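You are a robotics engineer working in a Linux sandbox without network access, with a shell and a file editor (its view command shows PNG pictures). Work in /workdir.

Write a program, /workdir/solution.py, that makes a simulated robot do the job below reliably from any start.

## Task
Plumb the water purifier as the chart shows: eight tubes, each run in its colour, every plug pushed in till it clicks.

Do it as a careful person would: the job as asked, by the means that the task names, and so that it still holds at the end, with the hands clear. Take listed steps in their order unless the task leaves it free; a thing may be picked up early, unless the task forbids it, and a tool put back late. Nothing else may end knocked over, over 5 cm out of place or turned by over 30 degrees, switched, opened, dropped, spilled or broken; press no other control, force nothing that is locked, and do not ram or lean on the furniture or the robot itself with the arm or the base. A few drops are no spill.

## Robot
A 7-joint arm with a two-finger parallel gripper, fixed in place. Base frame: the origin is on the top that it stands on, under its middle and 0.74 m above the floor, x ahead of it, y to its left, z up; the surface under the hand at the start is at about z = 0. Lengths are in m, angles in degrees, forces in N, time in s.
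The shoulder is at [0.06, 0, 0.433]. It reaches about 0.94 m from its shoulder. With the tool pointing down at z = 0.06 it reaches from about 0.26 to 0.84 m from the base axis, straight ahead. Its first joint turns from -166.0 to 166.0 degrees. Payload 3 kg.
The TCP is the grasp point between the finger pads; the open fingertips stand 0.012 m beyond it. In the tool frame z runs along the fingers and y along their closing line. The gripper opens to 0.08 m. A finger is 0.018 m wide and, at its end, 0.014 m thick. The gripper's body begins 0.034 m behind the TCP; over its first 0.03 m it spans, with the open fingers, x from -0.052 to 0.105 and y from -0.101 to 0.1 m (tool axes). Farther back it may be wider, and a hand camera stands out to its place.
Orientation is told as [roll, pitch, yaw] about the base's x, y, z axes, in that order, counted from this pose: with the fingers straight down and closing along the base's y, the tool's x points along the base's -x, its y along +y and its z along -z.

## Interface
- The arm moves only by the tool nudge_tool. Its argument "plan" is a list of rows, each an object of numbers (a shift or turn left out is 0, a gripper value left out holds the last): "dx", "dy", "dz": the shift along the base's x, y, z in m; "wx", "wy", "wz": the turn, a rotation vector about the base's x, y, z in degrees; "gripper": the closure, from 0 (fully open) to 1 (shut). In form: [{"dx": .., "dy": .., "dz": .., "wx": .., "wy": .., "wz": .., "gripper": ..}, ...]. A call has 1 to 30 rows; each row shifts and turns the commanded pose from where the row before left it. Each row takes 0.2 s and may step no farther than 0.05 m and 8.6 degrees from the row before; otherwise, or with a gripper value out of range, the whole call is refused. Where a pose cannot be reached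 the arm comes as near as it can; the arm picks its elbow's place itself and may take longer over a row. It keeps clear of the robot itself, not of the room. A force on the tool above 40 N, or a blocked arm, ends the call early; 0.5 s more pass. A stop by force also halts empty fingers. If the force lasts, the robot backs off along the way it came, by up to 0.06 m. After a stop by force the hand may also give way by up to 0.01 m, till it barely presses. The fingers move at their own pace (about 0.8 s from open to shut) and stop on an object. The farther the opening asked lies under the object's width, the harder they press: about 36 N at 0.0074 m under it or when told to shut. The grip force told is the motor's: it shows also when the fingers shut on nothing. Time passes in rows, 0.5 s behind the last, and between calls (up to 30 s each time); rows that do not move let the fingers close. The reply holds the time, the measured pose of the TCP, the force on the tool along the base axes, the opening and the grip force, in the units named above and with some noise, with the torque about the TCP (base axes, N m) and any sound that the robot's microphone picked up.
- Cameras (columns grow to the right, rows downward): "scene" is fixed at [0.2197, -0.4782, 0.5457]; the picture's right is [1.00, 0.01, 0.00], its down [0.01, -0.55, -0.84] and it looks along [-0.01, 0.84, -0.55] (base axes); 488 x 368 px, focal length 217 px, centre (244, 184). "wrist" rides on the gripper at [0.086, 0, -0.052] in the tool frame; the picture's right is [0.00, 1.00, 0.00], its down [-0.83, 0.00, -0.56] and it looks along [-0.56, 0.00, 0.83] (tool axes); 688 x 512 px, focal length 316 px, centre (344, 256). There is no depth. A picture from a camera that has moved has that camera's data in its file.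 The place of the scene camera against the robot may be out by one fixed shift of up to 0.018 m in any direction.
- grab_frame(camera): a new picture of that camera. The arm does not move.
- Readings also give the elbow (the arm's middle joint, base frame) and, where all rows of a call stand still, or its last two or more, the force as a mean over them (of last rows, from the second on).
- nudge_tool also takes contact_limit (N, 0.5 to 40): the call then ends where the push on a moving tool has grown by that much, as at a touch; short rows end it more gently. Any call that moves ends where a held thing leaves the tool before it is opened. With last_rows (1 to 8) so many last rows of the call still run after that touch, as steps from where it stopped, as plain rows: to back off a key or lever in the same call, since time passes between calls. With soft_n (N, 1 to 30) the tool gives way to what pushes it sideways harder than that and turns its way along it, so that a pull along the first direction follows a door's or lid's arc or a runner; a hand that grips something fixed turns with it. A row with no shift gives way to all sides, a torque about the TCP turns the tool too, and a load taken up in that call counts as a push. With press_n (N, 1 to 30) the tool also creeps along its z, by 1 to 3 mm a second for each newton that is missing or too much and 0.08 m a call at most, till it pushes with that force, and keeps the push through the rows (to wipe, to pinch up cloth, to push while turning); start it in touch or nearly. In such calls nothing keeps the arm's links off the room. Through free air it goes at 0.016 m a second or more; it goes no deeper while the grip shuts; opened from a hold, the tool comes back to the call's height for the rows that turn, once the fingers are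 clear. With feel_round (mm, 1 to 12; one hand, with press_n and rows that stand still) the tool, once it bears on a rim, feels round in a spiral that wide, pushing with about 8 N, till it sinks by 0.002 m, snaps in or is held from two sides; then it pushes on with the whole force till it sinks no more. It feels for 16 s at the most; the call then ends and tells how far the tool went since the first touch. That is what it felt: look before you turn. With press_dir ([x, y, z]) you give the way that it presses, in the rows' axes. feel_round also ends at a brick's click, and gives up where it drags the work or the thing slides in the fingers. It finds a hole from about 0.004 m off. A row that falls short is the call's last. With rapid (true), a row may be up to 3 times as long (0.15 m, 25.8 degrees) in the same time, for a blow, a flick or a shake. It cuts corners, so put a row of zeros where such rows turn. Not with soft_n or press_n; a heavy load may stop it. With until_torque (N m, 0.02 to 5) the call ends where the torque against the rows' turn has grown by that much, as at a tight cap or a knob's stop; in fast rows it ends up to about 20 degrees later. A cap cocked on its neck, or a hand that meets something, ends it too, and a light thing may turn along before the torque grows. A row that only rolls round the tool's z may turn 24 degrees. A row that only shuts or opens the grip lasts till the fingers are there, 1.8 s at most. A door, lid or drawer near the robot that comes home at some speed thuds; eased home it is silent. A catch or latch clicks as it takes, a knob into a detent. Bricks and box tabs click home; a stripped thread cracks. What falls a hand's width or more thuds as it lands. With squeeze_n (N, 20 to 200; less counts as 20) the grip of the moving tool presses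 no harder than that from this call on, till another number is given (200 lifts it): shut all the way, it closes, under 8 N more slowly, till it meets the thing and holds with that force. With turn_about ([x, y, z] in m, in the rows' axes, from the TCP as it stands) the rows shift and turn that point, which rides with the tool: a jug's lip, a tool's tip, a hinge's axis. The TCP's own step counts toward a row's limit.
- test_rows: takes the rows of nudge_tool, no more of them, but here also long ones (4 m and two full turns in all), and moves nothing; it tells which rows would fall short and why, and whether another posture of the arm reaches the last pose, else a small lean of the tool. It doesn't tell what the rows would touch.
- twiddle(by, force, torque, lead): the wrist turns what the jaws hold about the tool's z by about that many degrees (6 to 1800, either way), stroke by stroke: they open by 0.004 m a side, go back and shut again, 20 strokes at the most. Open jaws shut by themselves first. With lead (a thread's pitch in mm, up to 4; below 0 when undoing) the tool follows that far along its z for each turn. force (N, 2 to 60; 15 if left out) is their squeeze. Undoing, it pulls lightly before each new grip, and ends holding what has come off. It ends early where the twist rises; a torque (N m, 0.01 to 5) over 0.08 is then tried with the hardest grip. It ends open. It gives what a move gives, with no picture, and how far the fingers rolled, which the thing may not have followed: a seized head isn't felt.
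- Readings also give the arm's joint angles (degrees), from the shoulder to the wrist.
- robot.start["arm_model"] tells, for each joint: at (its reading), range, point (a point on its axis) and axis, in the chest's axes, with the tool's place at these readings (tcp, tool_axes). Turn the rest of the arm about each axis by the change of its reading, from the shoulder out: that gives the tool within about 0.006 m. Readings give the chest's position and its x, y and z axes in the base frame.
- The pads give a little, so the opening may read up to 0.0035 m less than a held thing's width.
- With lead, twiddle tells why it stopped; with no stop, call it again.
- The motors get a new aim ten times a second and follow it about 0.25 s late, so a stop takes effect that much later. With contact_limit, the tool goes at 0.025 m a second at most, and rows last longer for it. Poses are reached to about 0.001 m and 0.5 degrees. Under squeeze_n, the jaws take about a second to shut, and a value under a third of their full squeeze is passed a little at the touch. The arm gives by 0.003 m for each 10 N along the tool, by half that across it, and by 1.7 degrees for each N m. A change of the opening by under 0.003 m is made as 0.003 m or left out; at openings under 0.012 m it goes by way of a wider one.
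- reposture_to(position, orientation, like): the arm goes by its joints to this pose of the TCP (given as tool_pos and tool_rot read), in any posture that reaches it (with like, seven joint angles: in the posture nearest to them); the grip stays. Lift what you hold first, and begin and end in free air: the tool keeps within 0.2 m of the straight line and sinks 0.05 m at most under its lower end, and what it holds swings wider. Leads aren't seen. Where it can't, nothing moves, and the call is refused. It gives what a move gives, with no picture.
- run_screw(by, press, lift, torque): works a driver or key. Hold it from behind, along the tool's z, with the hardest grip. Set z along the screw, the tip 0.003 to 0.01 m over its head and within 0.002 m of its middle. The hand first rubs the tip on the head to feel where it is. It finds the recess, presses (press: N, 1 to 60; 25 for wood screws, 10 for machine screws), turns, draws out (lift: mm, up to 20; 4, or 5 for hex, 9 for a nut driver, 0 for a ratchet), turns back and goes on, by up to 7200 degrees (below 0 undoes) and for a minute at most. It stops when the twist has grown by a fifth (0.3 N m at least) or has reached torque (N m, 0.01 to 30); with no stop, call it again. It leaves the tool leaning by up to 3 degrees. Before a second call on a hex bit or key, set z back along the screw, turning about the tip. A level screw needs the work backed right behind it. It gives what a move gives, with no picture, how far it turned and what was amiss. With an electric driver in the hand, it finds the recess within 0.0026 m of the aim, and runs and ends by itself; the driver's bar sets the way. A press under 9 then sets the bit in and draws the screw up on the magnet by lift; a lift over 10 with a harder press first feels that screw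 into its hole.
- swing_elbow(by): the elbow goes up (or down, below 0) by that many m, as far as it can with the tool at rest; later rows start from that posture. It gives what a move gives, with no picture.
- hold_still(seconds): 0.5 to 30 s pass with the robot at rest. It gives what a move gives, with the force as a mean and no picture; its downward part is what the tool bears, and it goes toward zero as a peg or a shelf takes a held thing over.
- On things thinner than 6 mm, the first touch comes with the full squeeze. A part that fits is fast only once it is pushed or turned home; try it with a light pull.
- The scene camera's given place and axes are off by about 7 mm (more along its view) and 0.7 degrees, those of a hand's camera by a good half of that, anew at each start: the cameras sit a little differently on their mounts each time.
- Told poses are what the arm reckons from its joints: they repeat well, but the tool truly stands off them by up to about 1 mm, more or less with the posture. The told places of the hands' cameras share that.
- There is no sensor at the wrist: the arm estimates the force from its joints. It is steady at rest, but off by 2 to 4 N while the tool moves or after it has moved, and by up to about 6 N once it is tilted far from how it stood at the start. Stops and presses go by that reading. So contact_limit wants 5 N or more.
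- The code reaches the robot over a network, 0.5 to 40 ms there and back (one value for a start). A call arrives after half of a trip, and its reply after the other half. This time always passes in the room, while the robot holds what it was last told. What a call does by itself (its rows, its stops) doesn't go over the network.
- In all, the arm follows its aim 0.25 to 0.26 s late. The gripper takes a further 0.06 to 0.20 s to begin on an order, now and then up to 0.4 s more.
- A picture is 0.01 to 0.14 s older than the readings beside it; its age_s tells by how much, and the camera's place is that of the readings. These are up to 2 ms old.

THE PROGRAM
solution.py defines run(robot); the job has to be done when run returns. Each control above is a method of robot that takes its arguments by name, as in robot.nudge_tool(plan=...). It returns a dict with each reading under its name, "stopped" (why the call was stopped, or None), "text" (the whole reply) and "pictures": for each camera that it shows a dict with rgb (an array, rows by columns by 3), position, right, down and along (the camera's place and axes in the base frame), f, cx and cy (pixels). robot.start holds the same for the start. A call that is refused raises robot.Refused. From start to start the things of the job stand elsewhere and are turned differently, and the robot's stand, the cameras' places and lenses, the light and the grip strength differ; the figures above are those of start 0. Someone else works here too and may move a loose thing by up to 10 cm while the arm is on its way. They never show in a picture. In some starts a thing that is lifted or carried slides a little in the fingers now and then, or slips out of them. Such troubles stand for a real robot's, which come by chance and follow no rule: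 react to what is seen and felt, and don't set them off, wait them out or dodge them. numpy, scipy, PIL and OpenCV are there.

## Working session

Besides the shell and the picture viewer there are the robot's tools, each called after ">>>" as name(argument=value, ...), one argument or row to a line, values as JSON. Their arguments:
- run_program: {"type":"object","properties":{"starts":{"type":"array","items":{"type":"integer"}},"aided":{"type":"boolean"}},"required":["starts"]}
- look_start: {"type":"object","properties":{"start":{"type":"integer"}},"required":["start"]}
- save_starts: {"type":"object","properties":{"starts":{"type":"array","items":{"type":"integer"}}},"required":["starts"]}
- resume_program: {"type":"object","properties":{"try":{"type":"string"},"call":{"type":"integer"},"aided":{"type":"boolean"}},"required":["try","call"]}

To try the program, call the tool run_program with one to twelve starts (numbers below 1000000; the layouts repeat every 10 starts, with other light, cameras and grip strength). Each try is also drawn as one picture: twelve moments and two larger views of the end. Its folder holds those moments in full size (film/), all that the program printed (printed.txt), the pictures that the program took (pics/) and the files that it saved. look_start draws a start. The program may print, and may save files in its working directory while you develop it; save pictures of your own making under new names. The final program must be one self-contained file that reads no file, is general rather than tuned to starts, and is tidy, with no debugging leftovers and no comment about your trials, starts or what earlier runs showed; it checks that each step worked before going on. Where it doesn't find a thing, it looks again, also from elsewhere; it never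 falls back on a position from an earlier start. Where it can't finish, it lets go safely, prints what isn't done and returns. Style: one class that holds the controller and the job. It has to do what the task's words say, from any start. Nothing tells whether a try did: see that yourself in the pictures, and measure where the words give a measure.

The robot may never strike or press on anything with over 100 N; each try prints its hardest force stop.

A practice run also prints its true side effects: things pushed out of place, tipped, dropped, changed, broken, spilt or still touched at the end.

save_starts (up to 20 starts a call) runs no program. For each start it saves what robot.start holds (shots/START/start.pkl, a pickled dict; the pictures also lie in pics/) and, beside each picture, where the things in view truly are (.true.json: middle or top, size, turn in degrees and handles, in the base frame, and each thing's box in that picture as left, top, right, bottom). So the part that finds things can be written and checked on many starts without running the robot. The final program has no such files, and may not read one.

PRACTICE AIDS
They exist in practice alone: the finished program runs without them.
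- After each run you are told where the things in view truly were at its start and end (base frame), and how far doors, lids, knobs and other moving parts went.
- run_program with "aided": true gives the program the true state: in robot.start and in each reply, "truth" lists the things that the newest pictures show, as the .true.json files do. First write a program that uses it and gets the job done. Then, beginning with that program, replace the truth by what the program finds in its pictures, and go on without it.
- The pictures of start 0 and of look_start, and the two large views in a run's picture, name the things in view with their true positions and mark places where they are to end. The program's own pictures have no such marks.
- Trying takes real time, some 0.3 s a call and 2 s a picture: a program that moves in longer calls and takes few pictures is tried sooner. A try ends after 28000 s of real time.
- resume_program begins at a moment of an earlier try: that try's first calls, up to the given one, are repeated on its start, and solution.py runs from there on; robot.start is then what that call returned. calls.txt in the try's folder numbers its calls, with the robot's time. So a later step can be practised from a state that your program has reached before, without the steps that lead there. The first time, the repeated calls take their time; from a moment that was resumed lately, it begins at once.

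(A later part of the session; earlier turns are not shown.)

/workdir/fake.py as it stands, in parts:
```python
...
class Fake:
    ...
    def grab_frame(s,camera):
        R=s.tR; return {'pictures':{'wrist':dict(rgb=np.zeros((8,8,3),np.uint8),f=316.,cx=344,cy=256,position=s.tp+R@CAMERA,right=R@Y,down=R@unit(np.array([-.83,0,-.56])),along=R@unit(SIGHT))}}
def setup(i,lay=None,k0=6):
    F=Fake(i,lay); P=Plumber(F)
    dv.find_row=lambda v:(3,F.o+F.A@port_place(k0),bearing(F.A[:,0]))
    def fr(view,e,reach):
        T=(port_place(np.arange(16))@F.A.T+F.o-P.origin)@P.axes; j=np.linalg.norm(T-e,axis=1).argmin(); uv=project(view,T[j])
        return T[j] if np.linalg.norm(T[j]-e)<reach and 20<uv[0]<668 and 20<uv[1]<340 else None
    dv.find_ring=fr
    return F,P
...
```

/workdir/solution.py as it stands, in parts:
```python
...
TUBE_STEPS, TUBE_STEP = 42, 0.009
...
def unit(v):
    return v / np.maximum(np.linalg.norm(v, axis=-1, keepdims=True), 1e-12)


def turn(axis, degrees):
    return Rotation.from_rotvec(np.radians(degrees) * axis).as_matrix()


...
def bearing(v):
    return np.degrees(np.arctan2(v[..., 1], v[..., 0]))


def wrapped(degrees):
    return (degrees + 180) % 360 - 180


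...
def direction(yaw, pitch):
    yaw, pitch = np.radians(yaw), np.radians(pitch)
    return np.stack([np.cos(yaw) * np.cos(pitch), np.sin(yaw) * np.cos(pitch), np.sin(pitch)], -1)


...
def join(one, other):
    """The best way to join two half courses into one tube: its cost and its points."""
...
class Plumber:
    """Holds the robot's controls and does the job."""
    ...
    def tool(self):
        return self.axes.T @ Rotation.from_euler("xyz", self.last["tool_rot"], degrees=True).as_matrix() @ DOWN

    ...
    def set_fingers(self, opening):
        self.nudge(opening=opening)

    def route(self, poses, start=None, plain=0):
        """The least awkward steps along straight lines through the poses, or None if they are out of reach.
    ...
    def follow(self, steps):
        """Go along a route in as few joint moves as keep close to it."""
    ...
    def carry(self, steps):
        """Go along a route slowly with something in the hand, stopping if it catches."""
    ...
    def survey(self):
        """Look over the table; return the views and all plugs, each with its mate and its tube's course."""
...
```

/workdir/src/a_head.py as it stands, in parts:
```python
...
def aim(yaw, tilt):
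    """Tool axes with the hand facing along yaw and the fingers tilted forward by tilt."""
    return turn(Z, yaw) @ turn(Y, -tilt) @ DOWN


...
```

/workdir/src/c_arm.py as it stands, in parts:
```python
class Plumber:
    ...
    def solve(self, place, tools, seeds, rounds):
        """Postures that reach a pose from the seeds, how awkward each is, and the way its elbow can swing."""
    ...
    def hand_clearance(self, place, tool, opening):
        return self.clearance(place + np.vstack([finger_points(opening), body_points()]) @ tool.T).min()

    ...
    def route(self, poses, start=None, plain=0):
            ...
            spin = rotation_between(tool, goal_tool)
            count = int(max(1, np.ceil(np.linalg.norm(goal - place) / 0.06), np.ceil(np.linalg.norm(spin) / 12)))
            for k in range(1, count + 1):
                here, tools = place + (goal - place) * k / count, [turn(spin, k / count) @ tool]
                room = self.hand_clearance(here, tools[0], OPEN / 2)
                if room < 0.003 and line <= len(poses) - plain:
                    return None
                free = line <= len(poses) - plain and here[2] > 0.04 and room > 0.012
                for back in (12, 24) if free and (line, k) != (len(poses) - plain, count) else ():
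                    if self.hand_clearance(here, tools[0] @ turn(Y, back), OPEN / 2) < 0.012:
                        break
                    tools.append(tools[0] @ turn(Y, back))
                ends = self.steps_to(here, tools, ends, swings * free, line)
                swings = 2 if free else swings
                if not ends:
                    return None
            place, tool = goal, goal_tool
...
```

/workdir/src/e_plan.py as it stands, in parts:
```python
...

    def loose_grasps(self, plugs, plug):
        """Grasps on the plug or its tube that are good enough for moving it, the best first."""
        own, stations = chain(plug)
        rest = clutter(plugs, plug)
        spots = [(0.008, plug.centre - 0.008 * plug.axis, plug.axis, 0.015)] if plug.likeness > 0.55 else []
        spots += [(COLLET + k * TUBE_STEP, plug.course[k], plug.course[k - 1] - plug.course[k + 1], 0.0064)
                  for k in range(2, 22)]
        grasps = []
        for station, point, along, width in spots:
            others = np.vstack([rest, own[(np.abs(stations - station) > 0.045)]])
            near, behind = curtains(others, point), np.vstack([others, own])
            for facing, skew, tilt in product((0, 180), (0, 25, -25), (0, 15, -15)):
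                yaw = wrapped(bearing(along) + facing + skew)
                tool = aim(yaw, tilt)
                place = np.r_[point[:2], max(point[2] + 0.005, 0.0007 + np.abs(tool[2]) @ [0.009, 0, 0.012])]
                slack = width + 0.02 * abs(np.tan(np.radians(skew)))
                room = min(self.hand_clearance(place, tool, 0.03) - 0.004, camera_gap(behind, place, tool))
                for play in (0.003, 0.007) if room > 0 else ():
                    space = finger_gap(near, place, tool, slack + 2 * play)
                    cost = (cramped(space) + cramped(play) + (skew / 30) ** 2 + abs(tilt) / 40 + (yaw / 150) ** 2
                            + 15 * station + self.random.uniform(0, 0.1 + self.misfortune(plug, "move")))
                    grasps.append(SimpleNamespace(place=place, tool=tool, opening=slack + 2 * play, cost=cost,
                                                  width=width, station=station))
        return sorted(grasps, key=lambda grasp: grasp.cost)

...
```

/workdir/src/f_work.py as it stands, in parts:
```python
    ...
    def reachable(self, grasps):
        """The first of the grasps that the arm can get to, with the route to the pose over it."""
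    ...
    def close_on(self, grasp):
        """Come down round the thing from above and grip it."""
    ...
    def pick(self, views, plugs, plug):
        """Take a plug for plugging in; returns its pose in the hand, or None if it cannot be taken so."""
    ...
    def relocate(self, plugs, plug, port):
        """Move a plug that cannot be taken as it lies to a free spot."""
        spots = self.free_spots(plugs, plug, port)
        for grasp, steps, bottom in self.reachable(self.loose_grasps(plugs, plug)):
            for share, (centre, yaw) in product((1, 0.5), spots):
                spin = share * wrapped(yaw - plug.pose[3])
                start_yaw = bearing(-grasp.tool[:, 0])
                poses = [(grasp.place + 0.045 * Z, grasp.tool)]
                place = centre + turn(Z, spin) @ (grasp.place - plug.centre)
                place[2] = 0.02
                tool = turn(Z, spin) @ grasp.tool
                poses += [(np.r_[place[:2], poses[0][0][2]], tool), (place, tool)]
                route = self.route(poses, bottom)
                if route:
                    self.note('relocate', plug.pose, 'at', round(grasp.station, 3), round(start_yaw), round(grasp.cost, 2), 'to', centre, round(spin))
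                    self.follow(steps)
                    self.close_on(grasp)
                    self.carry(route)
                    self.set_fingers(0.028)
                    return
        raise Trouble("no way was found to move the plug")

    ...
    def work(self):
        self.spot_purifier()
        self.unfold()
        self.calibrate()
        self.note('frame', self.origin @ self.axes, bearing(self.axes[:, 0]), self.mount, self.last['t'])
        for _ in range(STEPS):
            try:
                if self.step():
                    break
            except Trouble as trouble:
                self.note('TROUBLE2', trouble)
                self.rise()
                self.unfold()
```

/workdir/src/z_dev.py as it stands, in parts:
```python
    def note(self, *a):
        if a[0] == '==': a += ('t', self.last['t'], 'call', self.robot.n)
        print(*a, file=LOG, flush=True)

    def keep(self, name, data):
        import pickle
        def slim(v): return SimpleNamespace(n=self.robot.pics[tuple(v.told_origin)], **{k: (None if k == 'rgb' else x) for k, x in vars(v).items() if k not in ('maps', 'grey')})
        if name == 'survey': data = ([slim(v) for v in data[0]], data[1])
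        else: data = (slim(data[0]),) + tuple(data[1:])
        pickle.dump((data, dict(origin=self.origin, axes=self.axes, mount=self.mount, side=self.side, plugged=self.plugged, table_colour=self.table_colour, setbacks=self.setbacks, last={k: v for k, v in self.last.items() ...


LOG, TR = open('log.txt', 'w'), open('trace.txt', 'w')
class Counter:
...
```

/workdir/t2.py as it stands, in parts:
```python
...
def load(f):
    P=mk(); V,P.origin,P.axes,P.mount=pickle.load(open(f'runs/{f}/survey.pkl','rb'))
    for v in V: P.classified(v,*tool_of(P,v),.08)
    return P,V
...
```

View /workdir/v/a.png

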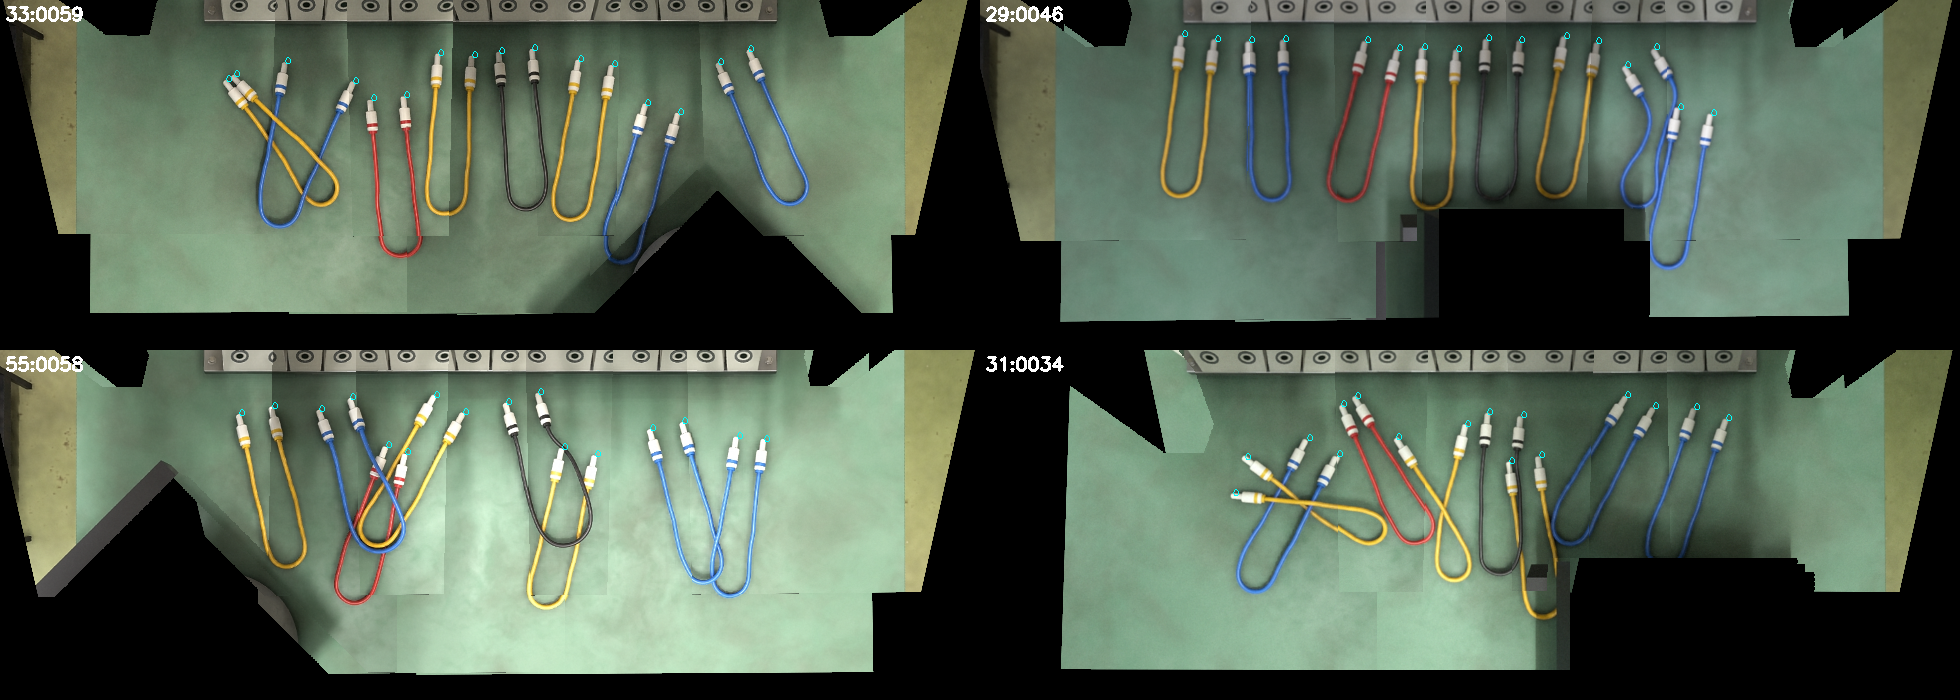

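```bash
cd /workdir; cat > mkx.py <<'E'
# mkx.py RUN CALL STEPS [exp.py]: build a solution that goes on from a saved survey
import sys,glob,pickle,base64,os
from dv import *
run,call,steps=sys.argv[1:4]
f=min(glob.glob(f'/workdir/runs/{run}/survey_*.pkl'),key=lambda f:abs(int(f[-8:-4])-int(call)))
_,st=pickle.load(open(f,'rb')); st.pop('last'); start=pickle.load(open(f"/workdir/shots/{int(run.split('start')[-1])%10}/start.pkl",'rb'))
start={k:start[k] for k in ('arm_model','chest position','chest axes')}
src=''.join(open(x).read() for x in sorted(glob.glob('/workdir/src/[a-m]_*.py')))+open('/workdir/src/z_dev.py').read()
src+=f'''
STEPS={steps}
import pickle,base64
ST,START=pickle.loads(base64.b64decode({base64.b64encode(pickle.dumps((st,start)))!r}))
def resume(P): P.plumb()
{open(sys.argv[4]).read() if len(sys.argv)>4 else ''}
def run(robot):
    import time
    np.set_printoptions(precision=3, suppress=True, linewidth=200)
    C=Counter(robot); C.start=START; C.n={int(f[-8:-4])}; P=Plumber(C); P.__dict__.update(ST); P.last=C.hold_still(seconds=.5)
    try: resume(P)
    except Exception:
        import traceback; traceback.print_exc(file=LOG); LOG.flush(); print('CRASH')
    print('END', len(P.plugged), P.last['t'], round(time.process_time()))
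'''
open('/workdir/solution.py','w').write(src); print(f)
E
python3 - <<'E'
s=open('src/e_plan.py').read()
s=s.replace("def loose_grasps(self, plugs, plug):","def loose_grasps(self, plugs, plug, wanted):").replace("for k in range(2, 22)]","for k in range(2, TUBE_STEPS - 1)]\n        spots = [spot for spot in spots if abs(spot[0] - wanted) < 0.15]").replace("+ 15 * station +","+ 15 * abs(station - wanted) +")
open('src/e_plan.py','w').write(s)
s=open('src/f_work.py').read()
s=s.replace("self.loose_grasps(plugs, plug))","self.loose_grasps(plugs, plug, 0))")
s=s.replace('''self.mount, self.last['t'])
''','''self.mount, self.last['t'])
        self.plumb()

    def plumb(self):
''')
open('src/f_work.py','w').write(s)
E
cat > x1.py <<'E'
def resume(P):
    views,plugs=P.survey()
    for col,y0,tips,yaw in (('yellow',.33,(-.36,.30),90),('blue',.27,(-.08,.50),0),('red',.15,(-.08,.30),0),('black',-.04,(-.08,.18),-30),('blue',-.37,(-.1,-.5),0)):
        plug=min((p for p in plugs if p.colour==col and p.mate),key=lambda p:abs(p.centre[1]-y0))
        grasp,steps,bottom=next(P.reachable(P.loose_grasps(plugs,plug,.215)))
        u=(plug.centre+plug.mate.centre)/2-grasp.place; u[2]=0; L=np.linalg.norm(u); u=unit(u)
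        spin=wrapped(yaw-bearing(u)); tool=turn(Z,spin)@grasp.tool; v=direction(yaw,0); T=np.r_[tips,0]
        poses=[(grasp.place+.03*Z,grasp.tool),(grasp.place+.04*u+.15*Z,grasp.tool),(grasp.place+.10*u+.30*Z,grasp.tool),(T-.07*v+.30*Z,tool),(T-.07*v+.22*Z,tool),(T-.16*v+.13*Z,tool),(T-.22*v+.02*Z,tool)]
        r=P.route(poses,bottom); P.note('lay',col,round(grasp.station,3),round(grasp.cost,2),round(bearing(-grasp.tool[:,0])),round(spin),round(L,3),bool(r))
        if not r: continue
        P.follow(steps); P.close_on(grasp)
        for line in range(1,8):
            P.carry([s for s in r if s.line==line])
            if line in (3,5,6): P.robot.grab_frame(camera='scene')
        P.set_fingers(.028)
        views,plugs=P.survey(); P.keep('survey',(views,plugs))
E
python3 mkx.py 022_start33 59 0 x1.py; sed -n 57,62p runs/022_start33/calls.txt | cut -c1-100
```

```text
/workdir/runs/022_start33/survey_0059.pkl
57 56.8 s grab_frame
58 58.1 s reposture_to
59 58.1 s grab_frame
60 63.0 s reposture_to
61 64.2 s reposture_to
62 65.6 s reposture_to
```

>>> resume_program(
  try="022_start33",
  call=59,
)

```text
start 33: the program ran to its end; ended at 384 s after 228 calls; force stops 0; side effects: none; picture: runs/023_start33/film.png
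truly, at the start (base frame, m): red tube middle [0.419, 0.211, 0.004]; stem plug middle [0.527, 0.153, 0.008], turned -129.0 degrees; stem plug middle [0.497, 0.116, 0.008], turned -129.0 degrees; yellow tube middle [0.567, 0.271, 0.009]; stem plug middle [0.688, 0.269, 0.007], turned -97.0 degrees; stem plug middle [0.686, 0.254, 0.008], turned -90.0 degrees; yellow tube middle [0.409, 0.114, 0.004]; stem plug middle [0.507, 0.041, 0.008], turned -138.0 degrees; stem plug middle [0.472, 0.009, 0.008], turned -138.0 degrees; yellow tube middle [0.272, -0.01, 0.004]; stem plug middle [0.362, -0.094, 0.008], turned -144.0 degrees; stem plug middle [0.323, -0.122, 0.008], turned -144.0 degrees; black tube middle [0.339, 0.034, 0.004]; stem plug middle [0.446, -0.025, 0.008], turned -130.0 degrees; stem plug middle [0.415, -0.062, 0.008], turned -130.0 degrees; blue tube middle [0.557, 0.287, 0.009]
truly, at the end (base frame, m): red tube middle [0.565, 0.321, 0.004]; stem plug middle [0.705, 0.34, 0.008], turned -95.0 degrees; stem plug middle [0.637, 0.208, 0.008], turned -129.0 degrees; yellow tube middle [0.369, 0.279, 0.004]; stem plug middle [0.511, 0.236, 0.008], turned -86.0 degrees; yellow tube middle [0.409, 0.114, 0.004]; stem plug middle [0.507, 0.041, 0.008], turned -138.0 degrees; stem plug middle [0.472, 0.009, 0.008], turned -138.0 degrees; yellow tube middle [0.272, -0.01, 0.004]; stem plug middle [0.362, -0.094, 0.008], turned -144.0 degrees; stem plug middle [0.323, -0.122, 0.008], turned -144.0 degrees; black tube middle [0.531, 0.261, 0.013]; stem plug middle [0.634, 0.175, 0.008], turned -141.0 degrees; stem plug middle [0.55, 0.142, 0.008], turned -152.0 degrees; blue tube middle [0.708, 0.453, 0.005]; stem plug middle [0.77, 0.338, 0.009], turned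 43.0 degrees
END 0 384.3 22
```

```bash
cd /workdir; cat runs/023_start33/log.txt | cut -c1-150; ls runs/023_start33/*.pkl | xargs -n1 basename | tr '\n' ' '; python3 mo.py - 023_start33 $(ls runs/023_start33/survey*.pkl | sed 's/.*_0*\([0-9]*\).pkl/\1/' | tail -4); python3 - <<'E'
import cv2,glob,numpy as np
fs=sorted(glob.glob('/workdir/runs/023_start33/pics/*_scene.png')); ims=[cv2.imread(f) for f in fs if 1]
print(len(fs)); ims=[cv2.resize(i[60:300,150:450],None,fx=1.3,fy=1.3) for i in ims[-15:]]
while len(ims)%5: ims.append(ims[0]*0)
cv2.imwrite('/workdir/v/b.png',np.vstack([np.hstack(ims[k:k+5]) for k in range(0,len(ims),5)]))
E
```

```text
lay yellow 0.215 0.14 -52 50 0.203 True
down [ 0.4  0.  -0.8] False
lay blue 0.215 0.13 46 44 0.197 True
down [0.  0.2 0.4] False
lay red 0.206 0.22 34 37 0.2 True
down [-0.4  1.1 -0.2] False
lay black 0.233 0.43 41 -29 0.196 True
down [-0.1 -0.1  0.4] False
lay blue 0.116 1.53 23 -37 0.119 False
survey_0128.pkl survey_0182.pkl survey_0233.pkl survey_0287.pkl 12
```

View /workdir/v/a.png

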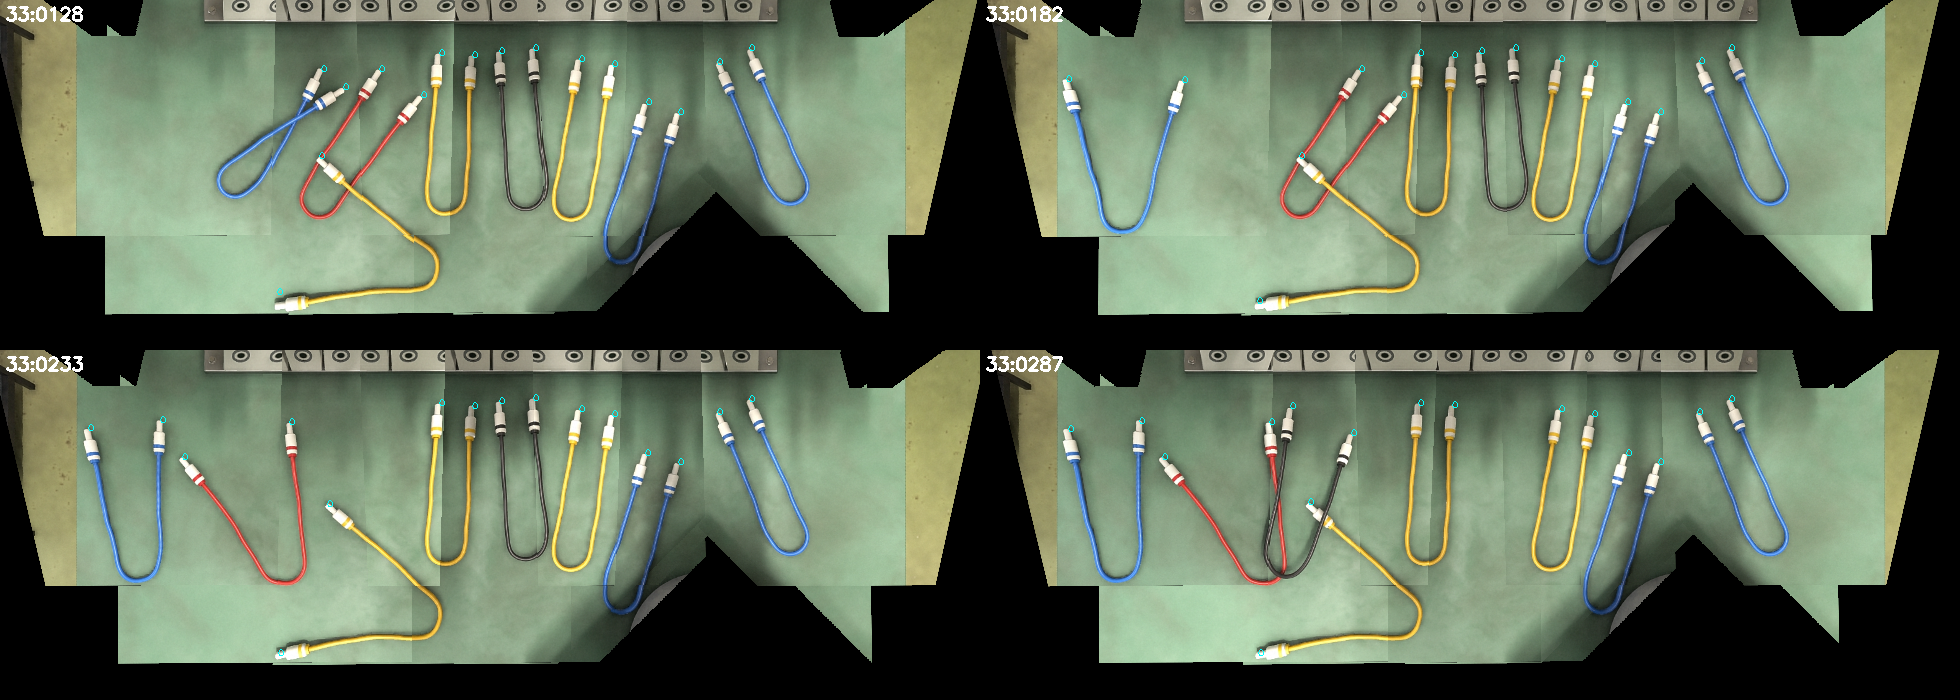

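View /workdir/v/b.png

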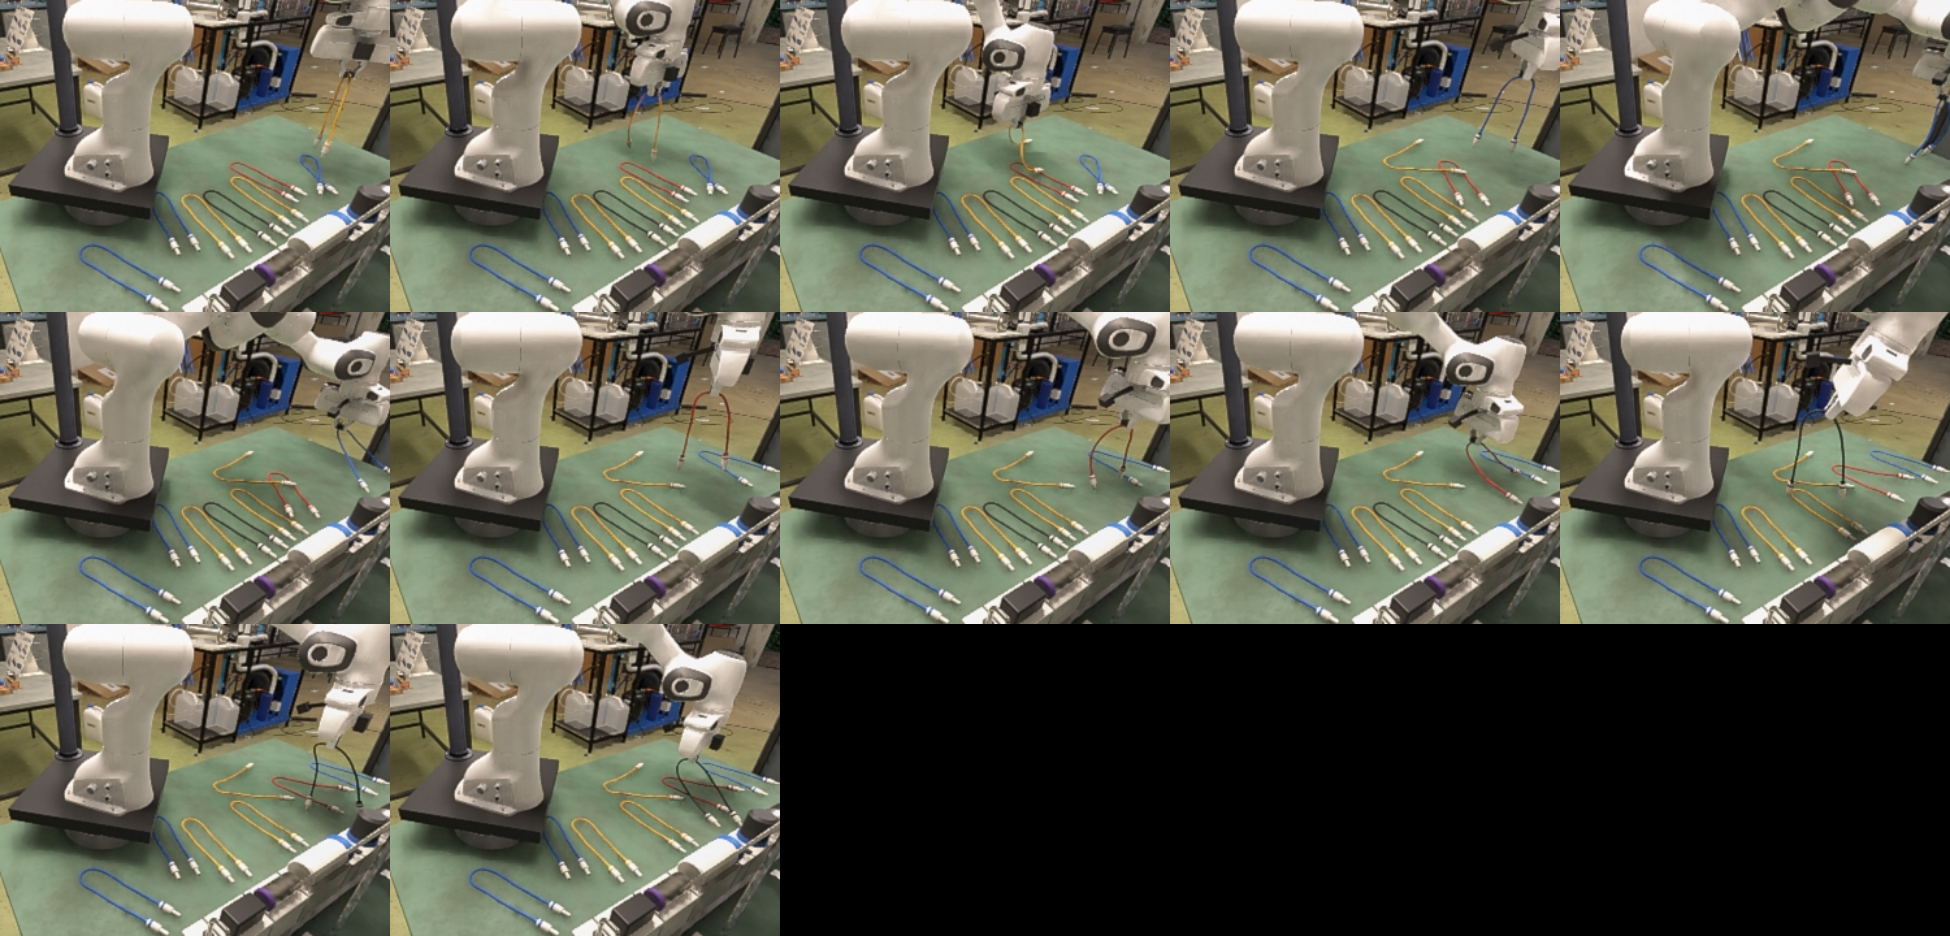

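```bash
cd /workdir; sed -i 's/for back in (12, 24) if free/for back in (12, 24, 36, 48) if free/' src/c_arm.py
cat > x2.py <<'E'
def resume(P):
    views,plugs=P.survey()
    for M,ang,run,zz in (((-.06,.30),180,.12,.28),((-.06,.30),180,.16,.28),((-.06,.28),135,.14,.28),((-.13,.30),90,.12,.28),((-.06,.30),180,.08,.3)):
        bl=sorted((p for p in plugs if p.colour=='blue' and p.centre[1]>.15),key=lambda p:-p.centre[1])
        grip=P.pick(views,plugs,bl[0])
        if grip is None: P.note('nopick'); break
        tool=aim(0,22); M=np.r_[M,0]; d=direction(ang,0); m=bl[0].mate.centre
        poses=[(P.place+.03*Z,P.tool),(np.r_[min(m[0]+.05,0),m[1],.46],tool),(M+[.07,0,.46],tool),(M+[.07,0,.40],tool),(M+[.07,0,zz]+run*d,tool),(np.array([-.11,.44,.10]),tool),(np.array([-.09,.44,.02]),tool)]
        r=P.route(poses); P.note('hang',M,ang,run,bool(r),r and [s.lean for s in r])
        if not r: break
        for line in range(1,8):
            P.carry([s for s in r if s.line==line])
            if line in (3,5,6): P.robot.grab_frame(camera='scene')
        P.set_fingers(.028)
        views,plugs=P.survey(); P.keep('survey',(views,plugs))
        P.note('landed',*[p.pose for p in plugs if p.colour=='blue' and p.centre[1]>.1])
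E
python3 mkx.py 023_start33 182 0 x2.py; sed -n 180,184p runs/023_start33/calls.txt | cut -c1-100
cat > sc.py <<'E'
import cv2,glob,numpy as np,sys
fs=sorted(glob.glob('/workdir/runs/'+sys.argv[1]+'/pics/*_scene.png')); x0,x1,y0,y1=map(int,sys.argv[2:6]); c=int(sys.argv[6])
ims=[cv2.resize(cv2.imread(f)[y0:y1,x0:x1],None,fx=1.3,fy=1.3) for f in fs[-15:]]
while len(ims)%c: ims.append(ims[0]*0)
cv2.imwrite('/workdir/v/b.png',np.vstack([np.hstack(ims[k:k+c]) for k in range(0,len(ims),c)]))
E
```

```text
/workdir/runs/023_start33/survey_0182.pkl
180 229.6 s grab_frame
181 230.8 s reposture_to
182 230.8 s grab_frame
183 235.8 s reposture_to
184 237.4 s reposture_to
```

>>> resume_program(
  try="023_start33",
  call=182,
)

```text
start 33: the program ran to its end; ended at 241 s after 15 calls; force stops 0; side effects: none; picture: runs/024_start33/film.png
truly, at the start (base frame, m): red tube middle [0.419, 0.211, 0.004]; stem plug middle [0.527, 0.153, 0.008], turned -129.0 degrees; stem plug middle [0.497, 0.116, 0.008], turned -129.0 degrees; yellow tube middle [0.567, 0.271, 0.009]; stem plug middle [0.688, 0.269, 0.007], turned -97.0 degrees; stem plug middle [0.686, 0.254, 0.008], turned -90.0 degrees; yellow tube middle [0.409, 0.114, 0.004]; stem plug middle [0.507, 0.041, 0.008], turned -138.0 degrees; stem plug middle [0.472, 0.009, 0.008], turned -138.0 degrees; yellow tube middle [0.272, -0.01, 0.004]; stem plug middle [0.362, -0.094, 0.008], turned -144.0 degrees; stem plug middle [0.323, -0.122, 0.008], turned -144.0 degrees; black tube middle [0.339, 0.034, 0.004]; stem plug middle [0.446, -0.025, 0.008], turned -130.0 degrees; stem plug middle [0.415, -0.062, 0.008], turned -130.0 degrees; blue tube middle [0.557, 0.287, 0.009]
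truly, at the end (base frame, m): red tube middle [0.506, 0.232, 0.004]; stem plug middle [0.56, 0.121, 0.008], turned -167.0 degrees; stem plug middle [0.494, 0.106, 0.008], turned -174.0 degrees; yellow tube middle [0.37, 0.285, 0.004]; stem plug middle [0.516, 0.249, 0.01], turned -88.0 degrees; yellow tube middle [0.409, 0.114, 0.004]; stem plug middle [0.507, 0.041, 0.008], turned -138.0 degrees; stem plug middle [0.472, 0.009, 0.008], turned -138.0 degrees; yellow tube middle [0.272, -0.01, 0.004]; stem plug middle [0.362, -0.094, 0.008], turned -144.0 degrees; stem plug middle [0.323, -0.122, 0.008], turned -144.0 degrees; black tube middle [0.339, 0.034, 0.004]; stem plug middle [0.446, -0.025, 0.008], turned -130.0 degrees; stem plug middle [0.415, -0.062, 0.008], turned -130.0 degrees; blue tube middle [0.696, 0.446, 0.005]; stem plug middle [0.723, 0.309, 0.008], turned 28.0 degrees
END 0 241.3 5
```

```bash
cd /workdir; python3 - <<'E'
s=open('x2.py').read()
s=s.replace("""        grip=P.pick(views,plugs,bl[0])
""","""        grip=P.pick(views,plugs,bl[0])
        if grip is None: bl=bl[::-1]; grip=P.pick(views,plugs,bl[0])
""")
open('x2.py','w').write(s)
E
python3 mkx.py 023_start33 182 0 x2.py
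```

```text
/workdir/runs/023_start33/survey_0182.pkl
```

>>> resume_program(
  try="023_start33",
  call=182,
)

```text
start 33: the program ran to its end; ended at 255 s after 24 calls; force stops 0; side effects: ro blue tube a is still touched; picture: runs/025_start33/film.png
truly, at the start (base frame, m): red tube middle [0.419, 0.211, 0.004]; stem plug middle [0.527, 0.153, 0.008], turned -129.0 degrees; stem plug middle [0.497, 0.116, 0.008], turned -129.0 degrees; yellow tube middle [0.567, 0.271, 0.009]; stem plug middle [0.688, 0.269, 0.007], turned -97.0 degrees; stem plug middle [0.686, 0.254, 0.008], turned -90.0 degrees; yellow tube middle [0.409, 0.114, 0.004]; stem plug middle [0.507, 0.041, 0.008], turned -138.0 degrees; stem plug middle [0.472, 0.009, 0.008], turned -138.0 degrees; yellow tube middle [0.272, -0.01, 0.004]; stem plug middle [0.362, -0.094, 0.008], turned -144.0 degrees; stem plug middle [0.323, -0.122, 0.008], turned -144.0 degrees; black tube middle [0.339, 0.034, 0.004]; stem plug middle [0.446, -0.025, 0.008], turned -130.0 degrees; stem plug middle [0.415, -0.062, 0.008], turned -130.0 degrees; blue tube middle [0.557, 0.287, 0.009]
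truly, at the end (base frame, m): red tube middle [0.506, 0.232, 0.004]; stem plug middle [0.56, 0.121, 0.008], turned -167.0 degrees; stem plug middle [0.494, 0.106, 0.008], turned -174.0 degrees; yellow tube middle [0.37, 0.285, 0.004]; stem plug middle [0.516, 0.249, 0.01], turned -88.0 degrees; yellow tube middle [0.409, 0.114, 0.004]; stem plug middle [0.507, 0.041, 0.008], turned -138.0 degrees; stem plug middle [0.472, 0.009, 0.008], turned -138.0 degrees; yellow tube middle [0.272, -0.01, 0.004]; stem plug middle [0.362, -0.094, 0.008], turned -144.0 degrees; stem plug middle [0.323, -0.122, 0.008], turned -144.0 degrees; black tube middle [0.339, 0.034, 0.004]; stem plug middle [0.446, -0.025, 0.008], turned -130.0 degrees; stem plug middle [0.415, -0.062, 0.008], turned -130.0 degrees; blue tube middle [0.696, 0.446, 0.006]; stem plug middle [0.723, 0.309, 0.008], turned 27.0 degrees
END 0 255.2 5
```

```bash
cd /workdir; R=025_start33; grep -v "relook\|down\|grasp" runs/$R/log.txt | cut -c1-200; python3 mo.py - $R $(ls runs/$R/survey*.pkl | sed 's/.*_0*\([0-9]*\).pkl/\1/' | tail -6); python3 sc.py $R 250 488 20 280 6
```

```text
hang [-0.06  0.3   0.  ] 180 0.12 False Nonels: cannot access 'runs/025_start33/survey*.pkl': No such file or directory
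Traceback (most recent call last):
  File "/workdir/mo.py", line 24, in <module>
    tile(ims,2 if len(ims)>3 else 1)
    ~~~~^^^^^^^^^^^^^^^^^^^^^^^^^^^^
  File "/workdir/dv.py", line 23, in tile
    cv2.imwrite('/workdir/'+f,np.vstack([np.hstack(ims[i:i+c]) for i in range(0,len(ims),c)]))
                              ~~~~~~~~~^^^^^^^^^^^^^^^^^^^^^^^^^^^^^^^^^^^^^^^^^^^^^^^^^^^^^^
ValueError: need at least one array to concatenate
Traceback (most recent call last):
  File "/workdir/sc.py", line 5, in <module>
    cv2.imwrite('/workdir/v/b.png',np.vstack([np.hstack(ims[k:k+c]) for k in range(0,len(ims),c)]))
                                   ~~~~~~~~~^^^^^^^^^^^^^^^^^^^^^^^^^^^^^^^^^^^^^^^^^^^^^^^^^^^^^^
ValueError: need at least one array to concatenate
```

```bash
cd /workdir; cat > t11.py <<'E'
from fake import *
rng=np.random.default_rng(0)
for i in (2,0,3,9):
    F,P=setup(i); P.origin,P.axes=F.o,F.A; q0=P.joints
    seeds=np.array([[a,60,-45,j4,j5,50,0] for a in (20,60,100) for j4 in (60,110,150) for j5 in (30,80,140)],float)
    for x,z,yaw,tilt in ((0,.46,0,22),(0,.46,40,22),(0,.42,0,22),(-.05,.46,0,22),(-.12,.28,0,22),(-.12,.28,0,-26),(-.06,.25,0,-2),(-.2,.3,90,0),(-.3,.02,90,0),(-.3,.02,-90,0)):
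        out=''
        for y in np.arange(.55,-.56,-.05):
            c=P.solve(np.array([x,y,z]),aim(yaw,tilt),seeds,25)[1].min(); out+='#' if P.hand_clearance(np.array([x,y,z]),aim(yaw,tilt),.04)<.005 else '.' if c>9 else str(int(c))
        print(i,out,x,z,yaw,tilt)
E
python3 t11.py
```

```text
2 .....000000001221112210 0 0.46 0 22
2 ....0000000036.40000000 0 0.46 40 22
2 .....000000001233358742 0 0.42 0 22
2 .....00000015777657..85 -0.05 0.46 0 22
2 ....000000015.......... -0.12 0.28 0 22
2 .....000000000000247742 -0.12 0.28 0 -26
2 .....0000000000028....4 -0.06 0.25 0 -2
2 ....000000002.......... -0.2 0.3 90 0
2 ....10000000000######## -0.3 0.02 90 0
2 ....21111112000######## -0.3 0.02 -90 0
0 ....1000000000000000000 0 0.46 0 22
0 ....0000000000000000000 0 0.46 40 22
0 ....0000000000000011000 0 0.42 0 22
0 ....0000000012211122100 -0.05 0.46 0 22
0 ...0000000004.......... -0.12 0.28 0 22
0 ....0000000000000000000 -0.12 0.28 0 -26
0 ....0000000000000122100 -0.06 0.25 0 -2
0 ...0000000003.......... -0.2 0.3 90 0
0 ...100000000000######## -0.3 0.02 90 0
0 ...211111100000######## -0.3 0.02 -90 0
3 ..100000000000000000000 0 0.46 0 22
3 ..000000000000000000000 0 0.46 40 22
3 ..000000000000001100000 0 0.42 0 22
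3 ..000000001221112210000 -0.05 0.46 0 22
3 .0000000004..........40 -0.12 0.28 0 22
3 ..000000000000000000000 -0.12 0.28 0 -26
3 ..000000000000012210000 -0.06 0.25 0 -2
3 .0000000003..........70 -0.2 0.3 90 0
3 .100000000000#########7 -0.3 0.02 90 0
3 .211111100000#########0 -0.3 0.02 -90 0
9 0000157........10000000 0 0.46 0 22
9 000016........710000000 0 0.46 40 22
9 0000036........20000000 0 0.42 0 22
9 001146.........30000000 -0.05 0.46 0 22
9 00001348..........40000 -0.12 0.28 0 22
9 00000000136...210000000 -0.12 0.28 0 -26
9 00000000025...421000000 -0.06 0.25 0 -2
9 0000247............1001 -0.2 0.3 90 0
9 00000110##########00031 -0.3 0.02 90 0
9 .....2000##########0000 -0.3 0.02 -90 0
```

```bash
cd /workdir; sed -i 's/min(m\[0\]+.05,0),m\[1\],.46/min(m[0]+.05,0),min(m[1],.40),.46/' x2.py; python3 mkx.py 023_start33 182 0 x2.py
```

```text
/workdir/runs/023_start33/survey_0182.pkl
```

>>> resume_program(
  try="023_start33",
  call=182,
)

```text
start 33: the program ran to its end; ended at 313 s after 50 calls; force stops 0; side effects: ro blue tube a is still touched; ro blue tube b is still touched; picture: runs/026_start33/film.png
truly, at the start (base frame, m): red tube middle [0.419, 0.211, 0.004]; stem plug middle [0.527, 0.153, 0.008], turned -129.0 degrees; stem plug middle [0.497, 0.116, 0.008], turned -129.0 degrees; yellow tube middle [0.567, 0.271, 0.009]; stem plug middle [0.688, 0.269, 0.007], turned -97.0 degrees; stem plug middle [0.686, 0.254, 0.008], turned -90.0 degrees; yellow tube middle [0.409, 0.114, 0.004]; stem plug middle [0.507, 0.041, 0.008], turned -138.0 degrees; stem plug middle [0.472, 0.009, 0.008], turned -138.0 degrees; yellow tube middle [0.272, -0.01, 0.004]; stem plug middle [0.362, -0.094, 0.008], turned -144.0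 degrees; stem plug middle [0.323, -0.122, 0.008], turned -144.0 degrees; black tube middle [0.339, 0.034, 0.004]; stem plug middle [0.446, -0.025, 0.008], turned -130.0 degrees; stem plug middle [0.415, -0.062, 0.008], turned -130.0 degrees; blue tube middle [0.557, 0.287, 0.009]
truly, at the end (base frame, m): red tube middle [0.506, 0.232, 0.004]; stem plug middle [0.56, 0.121, 0.008], turned -167.0 degrees; stem plug middle [0.494, 0.106, 0.008], turned -174.0 degrees; yellow tube middle [0.37, 0.285, 0.004]; stem plug middle [0.516, 0.249, 0.01], turned -88.0 degrees; yellow tube middle [0.409, 0.114, 0.004]; stem plug middle [0.507, 0.041, 0.008], turned -138.0 degrees; stem plug middle [0.472, 0.009, 0.008], turned -138.0 degrees; yellow tube middle [0.272, -0.01, 0.004]; stem plug middle [0.362, -0.094, 0.008], turned -144.0 degrees; stem plug middle [0.323, -0.122, 0.008], turned -144.0 degrees; black tube middle [0.339, 0.034, 0.004]; stem plug middle [0.446, -0.025, 0.008], turned -130.0 degrees; stem plug middle [0.415, -0.062, 0.008], turned -130.0 degrees; blue tube middle [0.689, 0.396, 0.011]; stem plug middle [0.762, 0.301, 0.022], turned 45.0 degrees
CRASH
END 0 313.1 5
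```

```bash
cd /workdir; R=026_start33; grep -v "relook\|down\|grasp" runs/$R/log.txt | cut -c1-200; python3 mo.py - $R $(ls runs/$R/survey*.pkl | sed 's/.*_0*\([0-9]*\).pkl/\1/' | tail -6) 2>&1 | tail -1; python3 sc.py $R 250 488 20 280 6 2>&1 | tail -1
```

```text
hang [-0.06  0.3   0.  ] 180 0.12 True [0, 0, 0, 0, 0, 0, 0, 0, 0, 0, 0, 0, 0, 0, 0, 0, 0, 0, 0, 0, 0, 0, 0, 0]
Traceback (most recent call last):
  File "solution.py", line 1408, in run
    try: resume(P)
         ~~~~~~^^^
  File "solution.py", line 1398, in resume
    P.carry([s for s in r if s.line==line])
    ~~~~~~~^^^^^^^^^^^^^^^^^^^^^^^^^^^^^^^^
  File "solution.py", line 821, in carry
    raise Trouble(f"carrying was stopped ({self.last['stopped']})")
<run_path>.Trouble: carrying was stopped (stopped in row 2: the force on the tool changed by as much as was asked; the commanded pose now lies on the row's line, as far along as the tool got)
ValueError: need at least one array to concatenatels: cannot access 'runs/026_start33/survey*.pkl': No such file or directory
```

```bash
cd /workdir; R=026_start33; python3 sc.py $R 250 488 20 280 2; python3 - <<'E'
import cv2,numpy as np
a=cv2.imread('/workdir/v/b.png'); f=cv2.imread('/workdir/runs/026_start33/film.png'); print(f.shape)
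import glob
g=cv2.imread(sorted(glob.glob('/workdir/runs/026_start33/film/*'))[-1]); g=cv2.resize(g,(int(g.shape[1]*a.shape[0]/g.shape[0]),a.shape[0]))
cv2.imwrite('/workdir/v/b.png',cv2.resize(np.hstack([a,g]),None,fx=1.4,fy=1.4))
E
tail -9 runs/$R/trace.txt | python3 -c "
import sys,re
for l in sys.stdin: print(l.split()[0], *re.findall(r\"'(?:tool_pos|force)[^']*'\",l))"
```

```text
(1000, 1280, 3)
222 'tool_pos: [0.6633, 0.2002, 0.3197]' 'force: [0.1, 1.3, 1.0]'
223 'tool_pos: [0.6351, 0.2289, 0.2794]' 'force: [2.7, 0.4, 0.1]'
225 'tool_pos: [0.6601, 0.2535, 0.2353]' 'force: [0.6, -0.4, 0.3]'
226 'tool_pos: [0.6844, 0.2781, 0.1896]' 'force: [1.3, -0.6, 0.2]'
227 'tool_pos: [0.7095, 0.303, 0.145]' 'force: [-0.1, -0.9, 2.8]'
228 'tool_pos: [0.7338, 0.3276, 0.1006]' 'force: [2.8, -0.8, 0.8]'
229 'tool_pos: [0.7345, 0.3273, 0.0992]' 'force: [2.9, 1.9, 1.4]'
231 'tool_pos: [0.741, 0.3216, 0.0598]' 'force: [2.2, -0.4, 0.9]'
232 'tool_pos: [0.7478, 0.3158, 0.0291]' 'force: [1.3, -0.6, 3.5]'
```

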